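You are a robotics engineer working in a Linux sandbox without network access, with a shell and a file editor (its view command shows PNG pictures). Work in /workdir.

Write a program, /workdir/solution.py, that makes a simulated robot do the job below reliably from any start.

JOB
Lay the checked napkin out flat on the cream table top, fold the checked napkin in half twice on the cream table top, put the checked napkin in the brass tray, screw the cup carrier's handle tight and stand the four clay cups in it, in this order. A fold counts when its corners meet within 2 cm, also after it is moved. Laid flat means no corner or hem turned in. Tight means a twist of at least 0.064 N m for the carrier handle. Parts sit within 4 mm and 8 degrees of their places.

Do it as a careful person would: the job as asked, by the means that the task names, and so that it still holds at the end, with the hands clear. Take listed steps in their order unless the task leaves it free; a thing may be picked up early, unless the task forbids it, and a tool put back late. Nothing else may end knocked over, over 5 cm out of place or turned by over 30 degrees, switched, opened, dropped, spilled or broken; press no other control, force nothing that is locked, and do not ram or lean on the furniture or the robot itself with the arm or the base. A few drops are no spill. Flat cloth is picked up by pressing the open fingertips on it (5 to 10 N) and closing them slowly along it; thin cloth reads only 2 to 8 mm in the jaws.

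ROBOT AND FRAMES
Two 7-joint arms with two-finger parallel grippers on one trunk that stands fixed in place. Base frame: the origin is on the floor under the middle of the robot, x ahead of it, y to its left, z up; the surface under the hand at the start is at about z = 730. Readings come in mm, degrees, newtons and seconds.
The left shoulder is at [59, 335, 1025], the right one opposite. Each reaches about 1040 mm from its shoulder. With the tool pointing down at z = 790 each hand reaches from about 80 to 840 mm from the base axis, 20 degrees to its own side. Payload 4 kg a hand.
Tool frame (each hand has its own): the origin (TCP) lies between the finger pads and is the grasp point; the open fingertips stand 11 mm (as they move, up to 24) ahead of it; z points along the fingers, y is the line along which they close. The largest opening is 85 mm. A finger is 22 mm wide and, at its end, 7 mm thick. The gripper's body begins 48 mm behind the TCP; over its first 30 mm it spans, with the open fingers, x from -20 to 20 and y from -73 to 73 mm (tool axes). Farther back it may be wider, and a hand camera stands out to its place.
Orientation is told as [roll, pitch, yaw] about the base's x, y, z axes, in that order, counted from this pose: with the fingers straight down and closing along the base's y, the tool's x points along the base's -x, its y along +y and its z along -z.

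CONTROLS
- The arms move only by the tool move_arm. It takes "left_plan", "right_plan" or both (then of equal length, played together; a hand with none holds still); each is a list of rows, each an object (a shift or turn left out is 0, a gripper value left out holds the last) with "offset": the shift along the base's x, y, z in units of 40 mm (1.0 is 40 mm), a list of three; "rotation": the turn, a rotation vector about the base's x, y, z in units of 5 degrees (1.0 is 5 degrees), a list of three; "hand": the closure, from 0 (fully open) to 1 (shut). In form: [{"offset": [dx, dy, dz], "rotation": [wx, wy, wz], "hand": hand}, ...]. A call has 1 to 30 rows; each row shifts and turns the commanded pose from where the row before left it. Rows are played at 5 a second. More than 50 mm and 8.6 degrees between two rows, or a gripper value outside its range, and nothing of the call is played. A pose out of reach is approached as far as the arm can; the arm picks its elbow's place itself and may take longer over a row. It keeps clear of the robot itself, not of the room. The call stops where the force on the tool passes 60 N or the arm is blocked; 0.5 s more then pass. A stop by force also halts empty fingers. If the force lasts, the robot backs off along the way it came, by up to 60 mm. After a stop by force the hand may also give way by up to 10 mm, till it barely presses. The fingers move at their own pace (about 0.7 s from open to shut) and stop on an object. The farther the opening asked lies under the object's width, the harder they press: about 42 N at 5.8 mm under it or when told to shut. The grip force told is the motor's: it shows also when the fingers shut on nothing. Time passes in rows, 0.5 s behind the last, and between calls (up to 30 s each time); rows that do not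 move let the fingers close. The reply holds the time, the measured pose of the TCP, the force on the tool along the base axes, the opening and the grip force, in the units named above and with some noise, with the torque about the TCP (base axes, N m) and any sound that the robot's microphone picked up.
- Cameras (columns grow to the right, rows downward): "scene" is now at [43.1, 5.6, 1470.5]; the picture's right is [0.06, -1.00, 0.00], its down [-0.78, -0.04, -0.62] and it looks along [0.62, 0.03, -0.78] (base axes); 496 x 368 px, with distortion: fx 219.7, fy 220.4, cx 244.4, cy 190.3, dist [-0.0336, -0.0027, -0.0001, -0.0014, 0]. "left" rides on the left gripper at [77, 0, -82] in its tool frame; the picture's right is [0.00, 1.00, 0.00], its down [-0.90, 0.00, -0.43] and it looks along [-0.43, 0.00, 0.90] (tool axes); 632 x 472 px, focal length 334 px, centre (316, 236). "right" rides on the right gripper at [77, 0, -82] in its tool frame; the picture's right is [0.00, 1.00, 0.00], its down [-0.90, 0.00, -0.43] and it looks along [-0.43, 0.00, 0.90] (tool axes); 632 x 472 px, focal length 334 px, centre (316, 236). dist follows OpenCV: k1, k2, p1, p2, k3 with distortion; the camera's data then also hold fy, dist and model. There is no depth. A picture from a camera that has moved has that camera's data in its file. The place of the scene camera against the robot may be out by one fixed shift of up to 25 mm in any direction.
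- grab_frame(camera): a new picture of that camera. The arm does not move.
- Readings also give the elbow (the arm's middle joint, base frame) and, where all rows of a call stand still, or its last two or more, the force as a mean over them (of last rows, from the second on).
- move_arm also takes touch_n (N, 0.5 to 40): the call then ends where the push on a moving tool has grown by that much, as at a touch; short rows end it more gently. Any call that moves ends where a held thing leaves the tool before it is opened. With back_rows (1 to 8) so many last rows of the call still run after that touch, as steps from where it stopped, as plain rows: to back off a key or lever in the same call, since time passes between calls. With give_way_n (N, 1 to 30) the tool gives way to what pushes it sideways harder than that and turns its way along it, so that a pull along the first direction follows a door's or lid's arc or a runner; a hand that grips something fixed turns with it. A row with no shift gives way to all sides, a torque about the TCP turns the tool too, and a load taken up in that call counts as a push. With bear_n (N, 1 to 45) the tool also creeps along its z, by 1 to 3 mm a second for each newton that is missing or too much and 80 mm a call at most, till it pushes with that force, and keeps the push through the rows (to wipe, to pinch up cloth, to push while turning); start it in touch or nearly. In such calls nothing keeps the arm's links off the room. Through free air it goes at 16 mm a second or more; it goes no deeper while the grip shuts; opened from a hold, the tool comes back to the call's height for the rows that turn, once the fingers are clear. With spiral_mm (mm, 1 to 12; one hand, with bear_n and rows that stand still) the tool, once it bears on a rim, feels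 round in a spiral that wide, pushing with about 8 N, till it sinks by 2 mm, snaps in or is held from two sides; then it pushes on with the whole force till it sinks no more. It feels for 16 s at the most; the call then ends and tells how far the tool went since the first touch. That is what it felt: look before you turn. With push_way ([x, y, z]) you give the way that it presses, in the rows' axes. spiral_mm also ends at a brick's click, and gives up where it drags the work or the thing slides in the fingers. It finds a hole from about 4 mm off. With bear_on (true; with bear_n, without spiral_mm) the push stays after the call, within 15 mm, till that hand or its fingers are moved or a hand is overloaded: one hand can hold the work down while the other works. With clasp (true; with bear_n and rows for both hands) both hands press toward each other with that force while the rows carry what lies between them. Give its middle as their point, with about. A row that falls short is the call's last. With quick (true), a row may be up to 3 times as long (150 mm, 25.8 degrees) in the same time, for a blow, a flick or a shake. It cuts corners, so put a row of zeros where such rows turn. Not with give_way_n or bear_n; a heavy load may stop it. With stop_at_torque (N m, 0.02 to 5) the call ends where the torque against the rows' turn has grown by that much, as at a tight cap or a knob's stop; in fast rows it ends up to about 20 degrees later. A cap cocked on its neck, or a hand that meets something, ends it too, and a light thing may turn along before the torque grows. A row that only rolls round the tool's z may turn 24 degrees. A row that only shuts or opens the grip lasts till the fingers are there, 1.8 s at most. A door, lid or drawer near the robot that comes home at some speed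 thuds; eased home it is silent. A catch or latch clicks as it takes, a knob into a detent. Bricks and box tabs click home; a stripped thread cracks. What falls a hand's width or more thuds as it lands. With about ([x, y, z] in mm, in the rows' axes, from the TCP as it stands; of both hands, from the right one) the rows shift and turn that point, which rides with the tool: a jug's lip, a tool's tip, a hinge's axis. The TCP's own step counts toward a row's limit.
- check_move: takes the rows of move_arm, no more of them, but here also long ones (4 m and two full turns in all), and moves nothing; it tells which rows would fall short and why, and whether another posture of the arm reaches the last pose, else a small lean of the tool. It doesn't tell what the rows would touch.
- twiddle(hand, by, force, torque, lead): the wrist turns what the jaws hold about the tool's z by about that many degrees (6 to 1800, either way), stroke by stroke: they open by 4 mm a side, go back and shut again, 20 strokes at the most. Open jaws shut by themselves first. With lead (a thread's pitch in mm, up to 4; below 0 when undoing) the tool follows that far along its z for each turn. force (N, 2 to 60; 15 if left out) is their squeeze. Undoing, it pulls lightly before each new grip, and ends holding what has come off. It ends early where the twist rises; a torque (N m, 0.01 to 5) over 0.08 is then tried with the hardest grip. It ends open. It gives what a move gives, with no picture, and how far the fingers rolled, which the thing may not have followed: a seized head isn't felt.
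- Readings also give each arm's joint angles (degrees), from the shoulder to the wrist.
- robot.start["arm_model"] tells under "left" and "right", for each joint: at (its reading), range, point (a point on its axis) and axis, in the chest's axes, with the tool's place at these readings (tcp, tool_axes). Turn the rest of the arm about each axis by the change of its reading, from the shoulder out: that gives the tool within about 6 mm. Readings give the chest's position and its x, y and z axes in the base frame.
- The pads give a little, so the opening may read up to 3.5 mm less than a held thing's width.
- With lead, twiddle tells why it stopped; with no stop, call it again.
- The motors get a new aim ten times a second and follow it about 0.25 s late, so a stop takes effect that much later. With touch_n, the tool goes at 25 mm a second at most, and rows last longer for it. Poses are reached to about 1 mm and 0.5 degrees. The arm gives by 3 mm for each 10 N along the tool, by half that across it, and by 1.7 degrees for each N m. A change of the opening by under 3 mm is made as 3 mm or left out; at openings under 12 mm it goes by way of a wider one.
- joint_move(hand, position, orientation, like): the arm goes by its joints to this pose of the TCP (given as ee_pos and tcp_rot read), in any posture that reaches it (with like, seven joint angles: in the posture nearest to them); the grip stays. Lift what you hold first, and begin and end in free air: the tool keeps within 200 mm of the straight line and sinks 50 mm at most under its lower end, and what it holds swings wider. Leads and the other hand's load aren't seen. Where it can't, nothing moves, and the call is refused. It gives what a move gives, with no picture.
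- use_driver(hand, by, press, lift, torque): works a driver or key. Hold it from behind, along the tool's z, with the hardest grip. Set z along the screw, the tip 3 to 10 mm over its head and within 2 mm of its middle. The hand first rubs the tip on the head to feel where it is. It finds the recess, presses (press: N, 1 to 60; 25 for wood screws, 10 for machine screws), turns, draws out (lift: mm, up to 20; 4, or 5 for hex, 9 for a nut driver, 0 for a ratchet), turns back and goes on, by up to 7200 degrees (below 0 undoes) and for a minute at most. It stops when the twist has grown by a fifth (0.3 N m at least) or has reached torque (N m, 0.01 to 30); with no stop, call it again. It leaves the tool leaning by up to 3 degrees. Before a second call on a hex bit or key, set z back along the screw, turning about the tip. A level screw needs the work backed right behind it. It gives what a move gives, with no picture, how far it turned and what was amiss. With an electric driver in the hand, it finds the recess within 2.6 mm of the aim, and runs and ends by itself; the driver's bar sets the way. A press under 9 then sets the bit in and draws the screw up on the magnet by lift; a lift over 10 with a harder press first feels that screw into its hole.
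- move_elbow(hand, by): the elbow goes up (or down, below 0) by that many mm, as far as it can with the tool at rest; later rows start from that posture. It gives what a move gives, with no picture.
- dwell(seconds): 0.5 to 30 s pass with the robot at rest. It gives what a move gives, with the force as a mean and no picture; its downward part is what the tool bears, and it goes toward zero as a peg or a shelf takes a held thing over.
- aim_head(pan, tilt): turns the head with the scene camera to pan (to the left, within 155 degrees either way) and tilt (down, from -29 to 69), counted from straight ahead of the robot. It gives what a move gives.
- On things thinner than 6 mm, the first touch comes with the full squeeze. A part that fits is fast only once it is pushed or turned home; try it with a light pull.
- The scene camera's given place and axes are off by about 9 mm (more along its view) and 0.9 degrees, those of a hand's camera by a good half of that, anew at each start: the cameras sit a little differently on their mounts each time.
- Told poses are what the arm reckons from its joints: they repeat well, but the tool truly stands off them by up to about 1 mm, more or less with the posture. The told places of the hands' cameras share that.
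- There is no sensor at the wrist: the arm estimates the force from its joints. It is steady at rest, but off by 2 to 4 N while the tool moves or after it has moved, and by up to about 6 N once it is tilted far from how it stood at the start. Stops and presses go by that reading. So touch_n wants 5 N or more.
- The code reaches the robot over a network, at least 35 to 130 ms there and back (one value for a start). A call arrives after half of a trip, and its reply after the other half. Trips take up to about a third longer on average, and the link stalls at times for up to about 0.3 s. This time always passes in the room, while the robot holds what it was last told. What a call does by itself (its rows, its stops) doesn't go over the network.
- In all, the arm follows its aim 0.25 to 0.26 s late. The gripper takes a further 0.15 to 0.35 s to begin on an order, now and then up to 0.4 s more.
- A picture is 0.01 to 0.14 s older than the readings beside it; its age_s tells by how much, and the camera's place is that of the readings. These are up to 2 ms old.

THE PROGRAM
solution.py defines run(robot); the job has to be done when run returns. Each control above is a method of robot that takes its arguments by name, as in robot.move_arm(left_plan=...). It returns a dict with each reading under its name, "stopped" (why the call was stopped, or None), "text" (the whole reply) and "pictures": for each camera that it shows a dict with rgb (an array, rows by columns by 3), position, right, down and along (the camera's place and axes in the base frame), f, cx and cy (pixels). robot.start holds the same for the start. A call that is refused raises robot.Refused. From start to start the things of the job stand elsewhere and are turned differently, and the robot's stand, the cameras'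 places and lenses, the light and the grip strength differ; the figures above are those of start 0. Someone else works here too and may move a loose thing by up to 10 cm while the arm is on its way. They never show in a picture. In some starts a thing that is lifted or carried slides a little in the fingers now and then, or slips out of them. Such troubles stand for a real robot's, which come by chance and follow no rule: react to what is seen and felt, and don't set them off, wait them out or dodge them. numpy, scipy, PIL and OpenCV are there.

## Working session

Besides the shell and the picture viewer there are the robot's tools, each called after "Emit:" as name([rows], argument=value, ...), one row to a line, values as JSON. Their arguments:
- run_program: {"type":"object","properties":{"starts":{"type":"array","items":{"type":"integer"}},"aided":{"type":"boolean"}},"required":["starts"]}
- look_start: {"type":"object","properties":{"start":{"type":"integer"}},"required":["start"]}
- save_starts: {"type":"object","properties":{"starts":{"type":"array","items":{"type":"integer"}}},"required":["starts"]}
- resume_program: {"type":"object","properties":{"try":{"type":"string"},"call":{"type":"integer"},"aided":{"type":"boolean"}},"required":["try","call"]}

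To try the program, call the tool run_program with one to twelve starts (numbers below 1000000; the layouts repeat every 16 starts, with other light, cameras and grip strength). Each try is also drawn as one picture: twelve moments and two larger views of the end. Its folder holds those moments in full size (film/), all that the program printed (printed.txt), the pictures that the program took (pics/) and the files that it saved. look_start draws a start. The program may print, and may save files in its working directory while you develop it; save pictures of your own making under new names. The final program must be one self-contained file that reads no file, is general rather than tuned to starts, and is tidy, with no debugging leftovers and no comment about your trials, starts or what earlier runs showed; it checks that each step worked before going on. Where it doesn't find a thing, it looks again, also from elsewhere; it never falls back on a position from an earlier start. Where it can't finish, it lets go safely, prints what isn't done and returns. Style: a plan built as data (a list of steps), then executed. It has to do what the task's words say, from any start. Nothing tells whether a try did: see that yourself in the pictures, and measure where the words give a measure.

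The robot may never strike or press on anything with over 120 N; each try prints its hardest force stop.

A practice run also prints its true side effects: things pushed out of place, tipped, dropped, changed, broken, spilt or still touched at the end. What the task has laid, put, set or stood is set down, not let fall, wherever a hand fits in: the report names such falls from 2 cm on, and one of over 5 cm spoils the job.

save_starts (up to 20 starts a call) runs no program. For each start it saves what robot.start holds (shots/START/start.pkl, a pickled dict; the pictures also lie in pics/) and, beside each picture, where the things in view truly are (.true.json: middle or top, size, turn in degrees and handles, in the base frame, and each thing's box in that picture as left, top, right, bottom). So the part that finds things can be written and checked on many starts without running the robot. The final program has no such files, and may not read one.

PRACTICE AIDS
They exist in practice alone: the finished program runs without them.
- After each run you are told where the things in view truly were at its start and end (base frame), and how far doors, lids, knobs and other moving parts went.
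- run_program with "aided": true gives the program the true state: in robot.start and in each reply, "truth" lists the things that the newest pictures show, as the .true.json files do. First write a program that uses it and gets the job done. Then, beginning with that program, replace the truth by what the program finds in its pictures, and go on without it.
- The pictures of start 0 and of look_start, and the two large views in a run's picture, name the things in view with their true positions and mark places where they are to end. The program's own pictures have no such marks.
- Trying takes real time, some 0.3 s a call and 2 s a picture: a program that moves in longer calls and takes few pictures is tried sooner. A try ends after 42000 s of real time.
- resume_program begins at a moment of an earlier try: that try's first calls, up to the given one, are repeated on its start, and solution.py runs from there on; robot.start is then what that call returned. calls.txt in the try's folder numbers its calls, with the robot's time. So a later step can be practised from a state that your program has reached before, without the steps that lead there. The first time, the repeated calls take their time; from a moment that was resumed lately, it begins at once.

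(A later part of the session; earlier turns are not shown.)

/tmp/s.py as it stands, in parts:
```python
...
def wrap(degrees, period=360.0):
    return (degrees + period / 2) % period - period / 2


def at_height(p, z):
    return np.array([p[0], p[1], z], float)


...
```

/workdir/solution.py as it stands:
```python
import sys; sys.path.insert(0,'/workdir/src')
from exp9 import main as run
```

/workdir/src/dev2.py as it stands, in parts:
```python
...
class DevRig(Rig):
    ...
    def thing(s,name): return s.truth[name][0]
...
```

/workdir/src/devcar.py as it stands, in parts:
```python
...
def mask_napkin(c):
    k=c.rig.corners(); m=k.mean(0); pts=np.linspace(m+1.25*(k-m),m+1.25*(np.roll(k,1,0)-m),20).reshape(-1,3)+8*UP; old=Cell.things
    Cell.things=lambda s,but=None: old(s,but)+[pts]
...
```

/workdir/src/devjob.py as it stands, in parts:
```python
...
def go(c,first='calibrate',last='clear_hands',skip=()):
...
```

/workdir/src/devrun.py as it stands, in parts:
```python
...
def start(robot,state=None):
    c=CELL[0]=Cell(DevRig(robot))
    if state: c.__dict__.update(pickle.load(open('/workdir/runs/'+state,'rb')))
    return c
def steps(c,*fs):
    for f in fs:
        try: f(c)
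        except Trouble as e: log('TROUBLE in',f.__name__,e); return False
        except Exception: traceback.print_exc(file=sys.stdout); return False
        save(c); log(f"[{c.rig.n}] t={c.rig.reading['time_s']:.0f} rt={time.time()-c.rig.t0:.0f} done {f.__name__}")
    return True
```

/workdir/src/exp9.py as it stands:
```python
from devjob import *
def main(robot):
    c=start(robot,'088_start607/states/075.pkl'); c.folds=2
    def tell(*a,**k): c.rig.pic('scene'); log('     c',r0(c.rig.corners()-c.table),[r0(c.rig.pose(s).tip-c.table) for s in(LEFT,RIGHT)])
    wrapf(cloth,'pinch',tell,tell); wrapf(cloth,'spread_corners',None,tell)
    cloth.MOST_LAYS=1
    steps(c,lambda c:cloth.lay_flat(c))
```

View /workdir/viz/a.png

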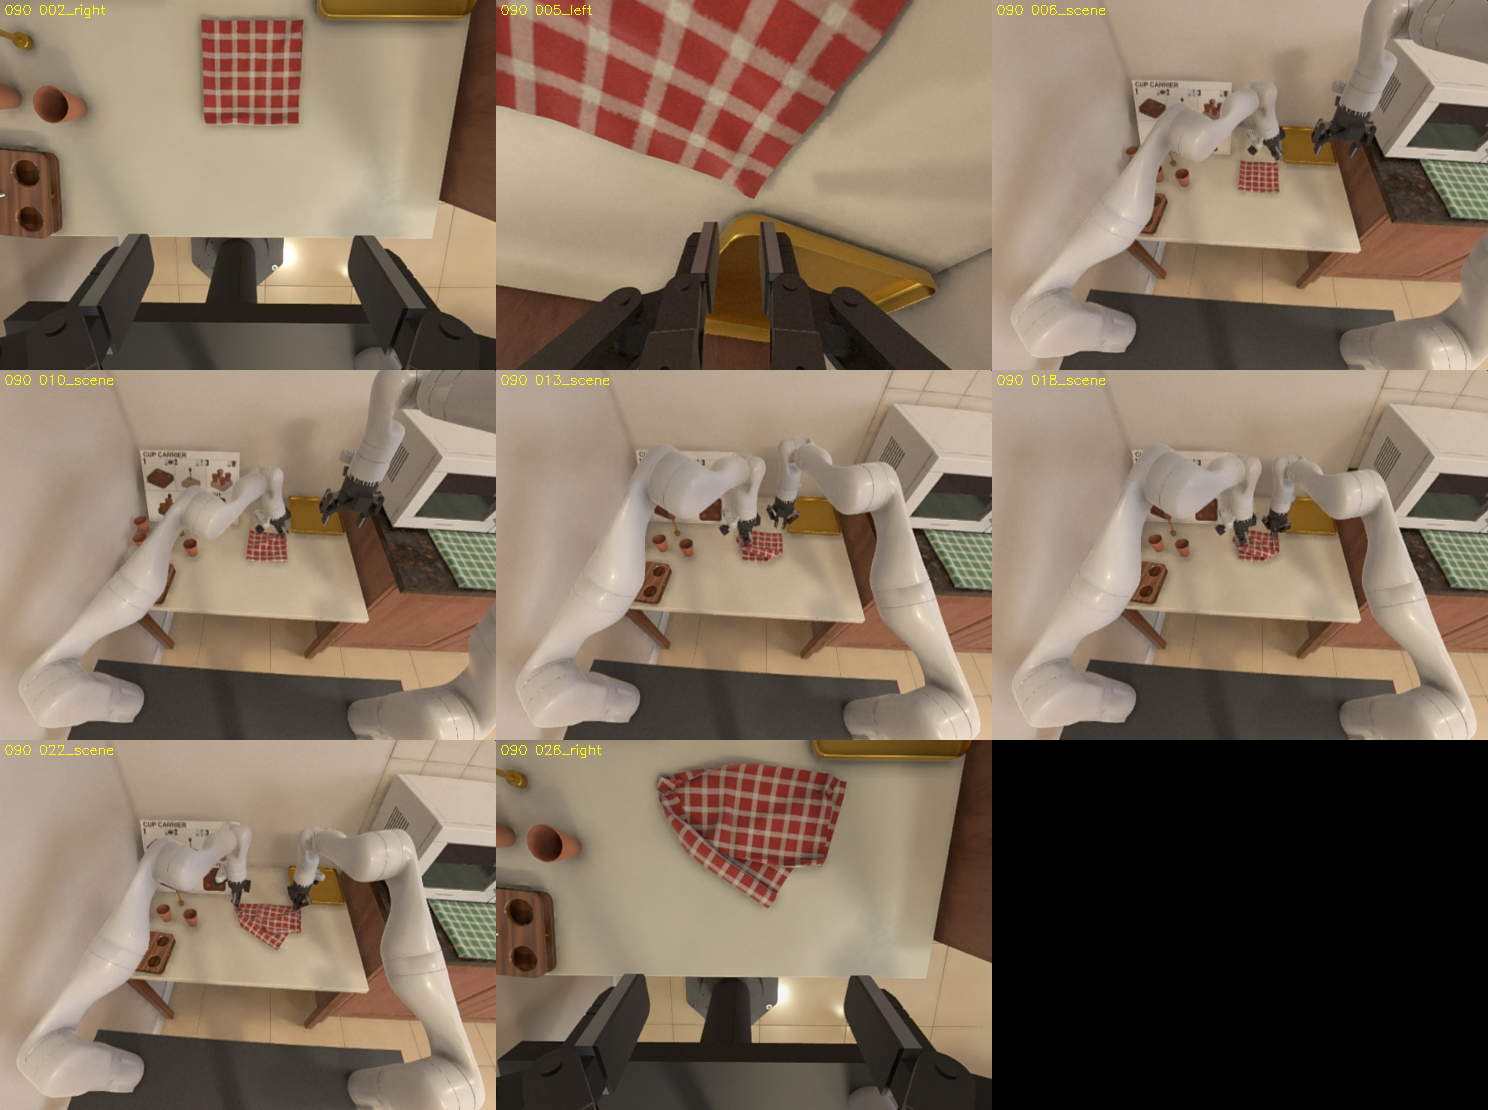

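```bash
cd /workdir; ls -la --time-style=full-iso runs/090*/shots runs/089*/shots | cut -c43-52,75-; tail -30 runs/090*/calls.txt | tr '\n' ';'; uptime
```

```text
 10:04:43.
 10:05:10.
 09:53:00.ght.pkl
 09:53:11.ght.pkl
 09:53:27.ght.pkl
 09:54:24.ght.pkl
 09:54:41.ght.pkl
 10:01:24.ght.pkl
 10:01:29.ene.pkl
 10:03:34.ght.pkl
 10:04:43.ght.pkl



 10:40:21.
 10:41:31.
 10:22:16.ght.pkl
 10:22:39.ft.pkl
 10:22:41.ene.pkl
 10:24:34.ene.pkl
 10:27:02.ene.pkl
 10:33:05.ene.pkl
 10:38:56.ene.pkl
 10:40:21.ght.pkl
72 171.2 s grab_frame;73 173.0 s move_arm;74 177.6 s move_arm;75 177.7 s grab_frame;76 179.5 s move_arm;77 179.6 s grab_frame;78 182.3 s move_arm;79 186.9 s move_arm;80 187.0 s grab_frame;81 187.1 s grab_frame;82 188.3 s move_arm;83 189.8 s move_arm;84 191.6 s move_arm;85 191.7 s grab_frame;86 194.2 s move_arm;87 196.8 s move_arm;88 197.0 s grab_frame;89 198.2 s move_arm;90 199.6 s move_arm;91 205.2 s move_arm;92 207.2 s move_arm;93 207.3 s grab_frame;94 210.4 s move_arm;95 214.3 s move_arm;96 219.3 s move_arm;97 219.4 s grab_frame;98 221.1 s move_arm;99 222.1 s move_arm;100 225.7 s move_arm;101 225.8 s grab_frame; 10:46:11 up 1 day, 10:59,  0 users,  load average: 0.00, 0.00, 0.00
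```

```bash
cd /workdir; cat src/carrier.py src/devcar.py
```

```text
from scipy.optimize import linear_sum_assignment

from cell import *

# --- The carrier, its handle and the cups ---
STUD_TOP, THREAD_START, THREAD_PITCH = 46.0, 37.0, 1.0
STROKE_YAW, STROKE, MOST_STROKES = 225.0, 130.0, 20
SEATING_TWIST, TIGHT_TWIST = 0.06, 0.15     # N m
NEAREST_CARRIER, SLANT, IMPOSSIBLE = 366.0, 41.0, -100.0


@dataclass(frozen=True)
class Grip:
    """How the left hand takes a kind of thing: the grip's height over the thing's foot, how far
    the fingertips go beyond that, the opening, the width when held, and the leans that will do."""
    height: float
    depth: float
    opening: float
    width: float
    leans: tuple

    def pose(self, foot, yaw, lean):
        pose = Pose(foot + self.height * UP, yaw, lean * heading(yaw), self.opening)
        return pose.shifted(self.depth * pose.axes()[:, 2])

    def holds(self, rig):
        return abs(rig.width(LEFT) - self.width) < 4.5


BY_STUD = Grip(CARRIER_TOP + 5, 0.0, 30.0, 6.0, (0, 6, -6))
BY_KNOB = Grip(KNOB_MIDDLE, 12.0, 50.0, 2 * HANDLE_RADIUS, (0, -6, -12, 12))
BY_RIM = Grip(CUP_HEIGHT - 2, TCP_TO_TIP, 72.0, 2 * CUP_RADIUS - 2, (0, 6, 12, 18, 24, -6, -12, -18))


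def ease(cell, pose, but):
    """How easily the left arm takes the pose. Its elbow swings out toward the wall as the wrist rolls clockwise."""
    joints = posture(LEFT, pose)
    if not joints or abs(joints[6]) > 160:
        return IMPOSSIBLE
    swivel, lift = np.radians(joints[:2])
    elbow = SHOULDER[LEFT][1] - UPPER_ARM * np.sin(lift) * np.sin(swivel) + 0.6 * joints[6]
    room = min(cell.clearance(pose, pose.width, but), cell.wall() - 78 - elbow)
    return min(room, 14) - abs(joints[6]) / 40 - np.linalg.norm(pose.lean) / 8 if room > 2 else IMPOSSIBLE


def best_yaw(cell, grip, foot, lean, but):
    """The ease of the best pose to hold a thing at that foot with that lean, and the pose."""
    poses = [grip.pose(foot, yaw, lean) for yaw in range(0, 360, 10)]
    return max(((ease(cell, pose, but), pose) for pose in poses), key=lambda option: option[0])


def plan_transfer(cell, grip, sources, targets):
    """Shares the targets out among the sources; returns the easiest pair with its two poses."""
    but = sources[0] if len(sources) == 1 else None
    picks = [[best_yaw(cell, grip, foot, lean, foot) for lean in grip.leans] for foot in sources]
    places = [[best_yaw(cell, grip, foot, lean, but) for lean in grip.leans] for foot in targets]
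    worths = np.array([[[a[0] + b[0] for a, b in zip(pick, place)] for place in places] for pick in picks])
    i, j = max(zip(*linear_sum_assignment(worths.max(2), maximize=True)), key=lambda pair: worths[pair].max())
    pick, place = (poses[worths[i, j].argmax()][1] for poses in (picks[i], places[j]))
    if worths[i, j].max() < IMPOSSIBLE / 2:
        raise Trouble(f"there is no room for the hand at {np.round(sources[i][:2]).tolist()}")
    return sources[i], targets[j], pick, place.but(width=None)


def above(pose, mm):
    return {LEFT: reachable(LEFT, pose.shifted(mm * UP))}


def take(cell, grip, foot, pose, finder):
    """Grips the thing at that foot, after a last look by the finder. Returns the pose that holds it."""
    rig = cell.rig
    cell.travel(above(pose, 70))
    found = finder(cell.look(LEFT))
    if found is None or apart(found, foot) > 9:
        raise Trouble("it does not stand where it was seen")
    pose = pose.shifted(at_height(found - foot, 0))
    rig.reach(Leg(above(pose, 45)), Leg({LEFT: pose}, speed=100), Leg({LEFT: pose.but(width=SHUT)}))
    if not grip.holds(rig):
        let_off(cell, grip)
        raise Trouble("it is not in the jaws")
    return pose.but(width=None)


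def let_off(cell, grip, rise=70):
    pose = cell.rig.pose(LEFT).but(width=grip.opening - 2)
    cell.rig.move(Leg({LEFT: pose}), Leg({LEFT: pose}, rows=2), Leg(above(pose, rise), speed=160))


def lower(cell, pose):
    """Lowers the held thing till it bears on something; returns how far above the pose that was."""
    if not cell.rig.move(Leg({LEFT: pose.shifted(-12 * UP)}, speed=25), touch_n=5):
        return -np.inf
    return cell.rig.pose(LEFT).tip[2] - pose.tip[2]


def put_back(cell, grip, pick):
    """Stands the thing, if it is still held, where it was taken."""
    if grip.holds(cell.rig):
        cell.travel(above(pick, 25), over=pick.tip[2] + 170)
        lower(cell, pick)
        let_off(cell, grip)


def plan_righting(cell, shape, height, middle, yaw):
    """The grip for a lying thing, that far from its foot, and the poses to pick it,
    to lay it on a free spot, to take it there at a slant and to hold it upright."""
    radius = np.interp(height, *shape.T)
    swing = 90 - np.degrees(np.arctan((shape[-1, 1] - shape[0, 1]) / shape[-1, 0]))
    grip = Grip(radius, min(radius - 8.5, 12), 2 * radius + 20, 2 * radius + 1, (0, 12, -12, 24, -24))
    point = middle + (height - shape[-1, 0] / 2) * heading(yaw)
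    worth, way, lean = max((ease(cell, grip.pose(point, yaw + 90 + 90 * way, lean), None), way, lean)
                           for way in (1, -1) for lean in grip.leans)
    options = [[grip.pose(spot, turn, lean), grip.pose(spot, turn, way * SLANT),
                grip.pose(spot + (height - radius) * UP, turn, way * (SLANT - swing))]
               for spot in (cell.at(x, y) for x in (-160, -100) for y in (-40, 30)) for turn in range(0, 360, 15)]
    worths = [sum(ease(cell, pose, None) for pose in poses) for poses in options]
    if min(worth, max(worths)) < IMPOSSIBLE / 2:
        raise Trouble("there is no room for the hand at the thing that lies on its side")
    return grip, grip.pose(point, yaw + 90 + 90 * way, lean), *options[np.argmax(worths)]


def stand_up(cell, shape, height, near):
    """Stands the thing that lies near that point on its foot; returns where."""
    rig = cell.rig
    middle, yaw = cell.search("the fallen thing", lambda look: find_lying(look, cell.table, shape, cell.things()), LEFT, near, 320)
    grip, pick, laid, slanted, upright = plan_righting(cell, shape, height, middle, yaw)
    take(cell, grip, middle, pick, lambda look: middle)
    cell.travel(above(laid.but(width=None), 12))
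    lower(cell, laid.but(width=None))
    rig.reach(Leg({LEFT: laid}), Leg({LEFT: laid}, rows=2), Leg({LEFT: slanted}), Leg({LEFT: slanted.but(width=SHUT)}))
    slanted, upright = slanted.but(width=None), upright.but(width=None)
    rig.reach(Leg(above(slanted, height + 10), speed=150), Leg(above(upright, 20)))
    if not grip.holds(rig) or abs(lower(cell, upright)) > 12:
        raise Trouble("the fallen thing does not stand on its foot")
    free = rig.pose(LEFT).but(width=grip.opening)
    rig.reach(Leg({LEFT: free}), Leg({LEFT: free}, rows=3), Leg({LEFT: free.shifted(-45 * free.axes()[:, 2])}, speed=120),
              Leg({LEFT: Pose(at_height(free.tip, CLEAR_Z), free.yaw)}))
    return at_height(upright.tip - grip.depth * upright.axes()[:, 2], TABLE_Z)


def see_carrier(cell):
    """Finds the carrier; True if its handle stands on it."""
    cell.carrier = cell.search("the carrier", lambda look: find_carrier(look, cell.table), LEFT,
                               cell.carrier[0] + [30, -70, CARRIER_TOP], 340, {RIGHT: cell.resting(RIGHT)})
    foot = cell.carrier[0] + THREAD_START * UP
    mounted = shows_foot(cell.last_look, foot)
    cell.handle = foot if mounted else cell.handle
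    return mounted


def draw_carrier(cell):
    """Slides the carrier a little where the wall or the arm's own shoulder would be too near for the hand."""
    cell.travel({LEFT: looking(LEFT, cell.at(-60, 270), 500), RIGHT: cell.resting(RIGHT)})
    cell.note_standing(cell.look(LEFT))
    mounted = see_carrier(cell)
    middle, yaw = cell.carrier
    shift = np.clip(middle, [NEAREST_CARRIER, -np.inf, 0], [np.inf, cell.wall() - WALL_ROOM + 4, np.inf]) - middle
    if np.linalg.norm(shift) < 8:
        return
    grip, foot = (BY_KNOB, cell.handle) if mounted else (BY_STUD, middle)
    _, _, pick, _ = plan_transfer(cell, grip, [foot], [foot + shift])
    pick = take(cell, grip, foot, pick, lambda look: (follow_carrier(look, cell.carrier) or [None])[0])
    cell.rig.reach(Leg({LEFT: pick.shifted(shift)}, speed=60), Leg({LEFT: pick.shifted(shift)}))
    let_off(cell, grip)
    cell.carrier = (middle + shift, yaw)
    see_carrier(cell)
    if apart(cell.carrier[0], middle + shift) > 10:
        raise Trouble("the carrier has not come along")


def see_handle(cell):
    """Finds the loose handle, and stands it up if it has fallen."""
    def note(look):
        cell.handle = find_handle(look, cell.table)
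        return [None] if cell.handle is not None else find_lying(look, cell.table, HANDLE_SHAPE, cell.things())

    near = cell.at(0, 220) if cell.handle is None else at_height(cell.handle, TABLE_Z)
    for _ in range(3):
        lying = cell.search("the handle", note, LEFT, near - [110, 0, 0], 420)[0]
        if lying is None:
            return
        near = stand_up(cell, HANDLE_SHAPE, KNOB_MIDDLE, lying)
    raise Trouble("the handle does not stay upright")


def set_handle(cell):
    """Stands the handle on the carrier's stud."""
    if see_carrier(cell):
        return
    see_handle(cell)
    foot, _, pick, place = plan_transfer(cell, BY_KNOB, [cell.handle], [cell.carrier[0] + THREAD_START * UP])
    pick = take(cell, BY_KNOB, foot, pick, lambda look: find_handle(look, cell.table))
    try:
        cell.travel(above(place, 18), over=pick.tip[2] + CUP_HEIGHT + 20)
        carrier = follow_carrier(cell.look(LEFT), cell.carrier)
        if not carrier or not BY_KNOB.holds(cell.rig):
            raise Trouble("the handle is not over the stud")
        place, cell.carrier = place.shifted(carrier[0] - cell.carrier[0]), carrier
        cell.rig.reach(Leg(above(place, 15), rows=2))
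        if lower(cell, place) > 5:
            cell.rig.call("move_arm", left_plan=[{}] * 5, bear_n=8, spiral_mm=6, push_way=[0, 0, -1])
        cell.look(LEFT)
        if abs(cell.rig.pose(LEFT).tip[2] - place.tip[2]) > 4:
            raise Trouble("the handle does not go onto the stud")
    except Trouble:
        put_back(cell, BY_KNOB, pick)
        raise
    cell.handle = at_height(cell.carrier[0] + cell.rig.pose(LEFT).tip - place.tip, TABLE_Z + THREAD_START)
    let_off(cell, BY_KNOB, 0)


def twist_borne(cell):
    """Turns the handle on a little, pressing the carrier onto the table; returns the twist that it then bears."""
    rig = cell.rig
    rig.call("move_arm", left_plan=[{"hand": 1.0}])
    loaded = rig.call("move_arm", left_plan=[{}] * 2 + [{"rotation": [0, 0, -0.3]}] * 4, bear_n=4)["left_wrist_torque"][2]
    return loaded - rig.call("move_arm", left_plan=[{"hand": closure(BY_KNOB.width + 14)}])["left_wrist_torque"][2]


def tighten(cell):
    """Turns the handle in short strokes, which keep the elbow off the wall, till it bears a good twist."""
    rig = cell.rig
    start = BY_KNOB.pose(cell.handle, STROKE_YAW, 0).but(width=BY_KNOB.width + 14)
    if apart(rig.pose(LEFT).tip, start.tip) > 10:
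        cell.travel(above(start, 50))
    for _ in range(MOST_STROKES):
        rig.reach(Leg({LEFT: start}))
        stopped = rig.call("twiddle", hand=LEFT, by=STROKE, lead=THREAD_PITCH, torque=SEATING_TWIST)["stopped"]
        if stopped and twist_borne(cell) > TIGHT_TWIST:
            return let_off(cell, BY_KNOB)
    raise Trouble("the handle does not come tight")


def holes(cell):
    middle, yaw = cell.carrier
    return [middle + HOLE_OUT * heading(yaw + angle) + CUP_SEAT * UP for angle in (45, 135, 225, 315)]


def see_cups(cell):
    """Finds all four cups upright, or else returns where one lies on its side."""
    def note(look):
        cell.carrier = follow_carrier(look, cell.carrier) or find_carrier(look, cell.table) or cell.carrier
        cell.handle = cell.carrier[0] + THREAD_START * UP
        cell.note_cups(look, [hole for hole in holes(cell) if hole_filled(look, hole)]
                       + [cup for cup in find_cups(look, cell.table) if apart(cup, cell.carrier[0]) > CARRIER_HALF + 20])
        return [None] if len(cell.cups) == 4 else find_lying(look, cell.table, CUP_SHAPE, cell.things())

    middle = at_height(np.mean(cell.cups + 2 * [cell.carrier[0]], axis=0), TABLE_Z)
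    cell.cups = []
    return cell.search("one of the cups", note, LEFT, middle, 480)[0]


def loose_cups(cell):
    return [cup for cup in cell.cups if cup[2] < TABLE_Z + 1]


def stand_cup(cell):
    """Stands one of the loose cups in one of the empty holes."""
    empty = [hole for hole in holes(cell) if all(apart(cup, hole) > 20 for cup in cell.cups)]
    foot, hole, pick, place = plan_transfer(cell, BY_RIM, loose_cups(cell), empty)
    pick = take(cell, BY_RIM, foot, pick, lambda look: follow_cup(look, foot))
    try:
        cell.travel(above(place, 36), over=pick.tip[2] + THREAD_START + HANDLE_HEIGHT + 12)
        cell.carrier = follow_carrier(cell.look(LEFT), cell.carrier) or cell.carrier
        if not BY_RIM.holds(cell.rig):
            raise Trouble("the cup has slipped out of the hand")
        planned, hole = hole, min(holes(cell), key=lambda other: apart(other, hole))
        place = place.shifted(hole - planned)
        cell.rig.reach(Leg(above(place, 33)))
        if not -8 < lower(cell, place) < 14:
            raise Trouble("the cup does not go into its hole")
    except Trouble:
        put_back(cell, BY_RIM, pick)
        raise
    let_off(cell, BY_RIM)
    cell.cups = [hole if cup is foot else cup for cup in cell.cups]


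def stand_cups(cell):
    """Goes on till a look shows all four cups in the carrier."""
    for _ in range(5):
        lying = see_cups(cell)
        if lying is not None:
            cell.cups.append(stand_up(cell, CUP_SHAPE, 44, lying))
        elif not loose_cups(cell):
            return
        while lying is None and loose_cups(cell):
            stand_cup(cell)
    raise Trouble("a cup does not stay in the carrier")
from devrun import *
import carrier
from carrier import *
def tr(c,name): return [(r0(np.array(t['centre'])-c.table),round(t['yaw']),t['tilt']) for t in c.rig.truth.get(name,[])]
def hand(c): p=c.rig.pose(LEFT); return f"L{r0(p.tip-c.table)} y{p.yaw:.0f} l{np.dot(p.lean,heading(p.yaw)):.0f} w{c.rig.width(LEFT)} er{c.wall()-c.rig.reading['left_elbow'][1]:.0f}"
def take_after(r,c,grip,foot,*a):
    if not c.rig.truth: return
    t=[t for n in('cup carrier','carrier handle','clay tea cup') for t in c.rig.truth.get(n,[])]; t=min(t,key=lambda t:apart(t['centre'],foot))
    log(f'  [{c.rig.n}] take',t['name'][-6:],hand(c),r and f"err{np.round((r.tip-grip.depth*r.axes()[:,2]-t['centre'])[:2],1).tolist()}")
take_after.always=1
wrapf(carrier,'take',take_after)
def lower_after(r,c,pose):
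    k=c.rig.thing('cup carrier'); log(f'  [{c.rig.n}] lower {r:.1f}',hand(c),f"carr err{np.round((c.carrier[0]-k['centre'])[:2],1).tolist()} {wrap(c.carrier[1]-k['yaw'],90):.1f}")
wrapf(carrier,'lower',lower_after)
def car_after(r,c): save(c); log(f'  [{c.rig.n}] carrier',r,tr(c,'cup carrier'),'h',tr(c,'carrier handle'))
wrapf(carrier,'see_carrier',car_after)
def cups_after(r,c): save(c); log(f'  [{c.rig.n}] cups',len(c.cups),'loose',len(loose_cups(c)),'lying',r is not None and r0(r-c.table),*([] if len(c.cups)==4 else [tr(c,'clay tea cup')]))
wrapf(carrier,'twist_borne',lambda r,c:log(f'  twist {r:.2f}',c.rig.tw))
cups_after.always=1
wrapf(carrier,'see_cups',cups_after)
def plan_after(r,c,shape,h,m,yaw): log('  righting',r0(m-c.table),yaw,[f'{r0(p.tip-c.table)} y{p.yaw%360:.0f} l{np.dot(p.lean,heading(p.yaw)):.0f}' for p in r[1:]])
wrapf(carrier,'plan_righting',plan_after)
def up_after(r,c,*a): c.rig.pic(LEFT); log(f'  [{c.rig.n}] stood',r is not None and r0(r-c.table),tr(c,'clay tea cup' if len(a[0])==2 else 'carrier handle'))
up_after.always=1
wrapf(carrier,'stand_up',up_after)
def mask_napkin(c):
    k=c.rig.corners(); m=k.mean(0); pts=np.linspace(m+1.25*(k-m),m+1.25*(np.roll(k,1,0)-m),20).reshape(-1,3)+8*UP; old=Cell.things
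    Cell.things=lambda s,but=None: old(s,but)+[pts]
def retry(c,*fs):
    for f in fs:
        for k in range(3):
            if steps(c,f): break
        else: return
```

```bash
cd /workdir; cat > src/exp10.py <<'E'
from devjob import *
def main(robot):
    c=start(robot); LIMIT[0]=2400
    if not steps(c,cellmod.calibrate,cellmod.survey): return
    t=c.rig.thing('brass tray') if 'brass tray' in c.rig.truth else dict(centre=c.at(-70,-300),yaw=0)
    c.tray=(at_height(t['centre'],730),wrap(t['yaw'],90)); c.folded_away=True
    if 'checked napkin' in c.rig.truth: mask_napkin(c)
    call=c.rig.call
    def limited(*a,**k):
        if time.time()-c.rig.t0>2400: raise SystemError('dev time limit')
        return call(*a,**k)
    c.rig.call=limited
    go(c,first='draw_carrier')
E
printf "import sys; sys.path.insert(0,'/workdir/src')\nfrom exp10 import main as run\n" > solution.py; cd src; python3 -c "import exp10"
```

```text
(no output)
```

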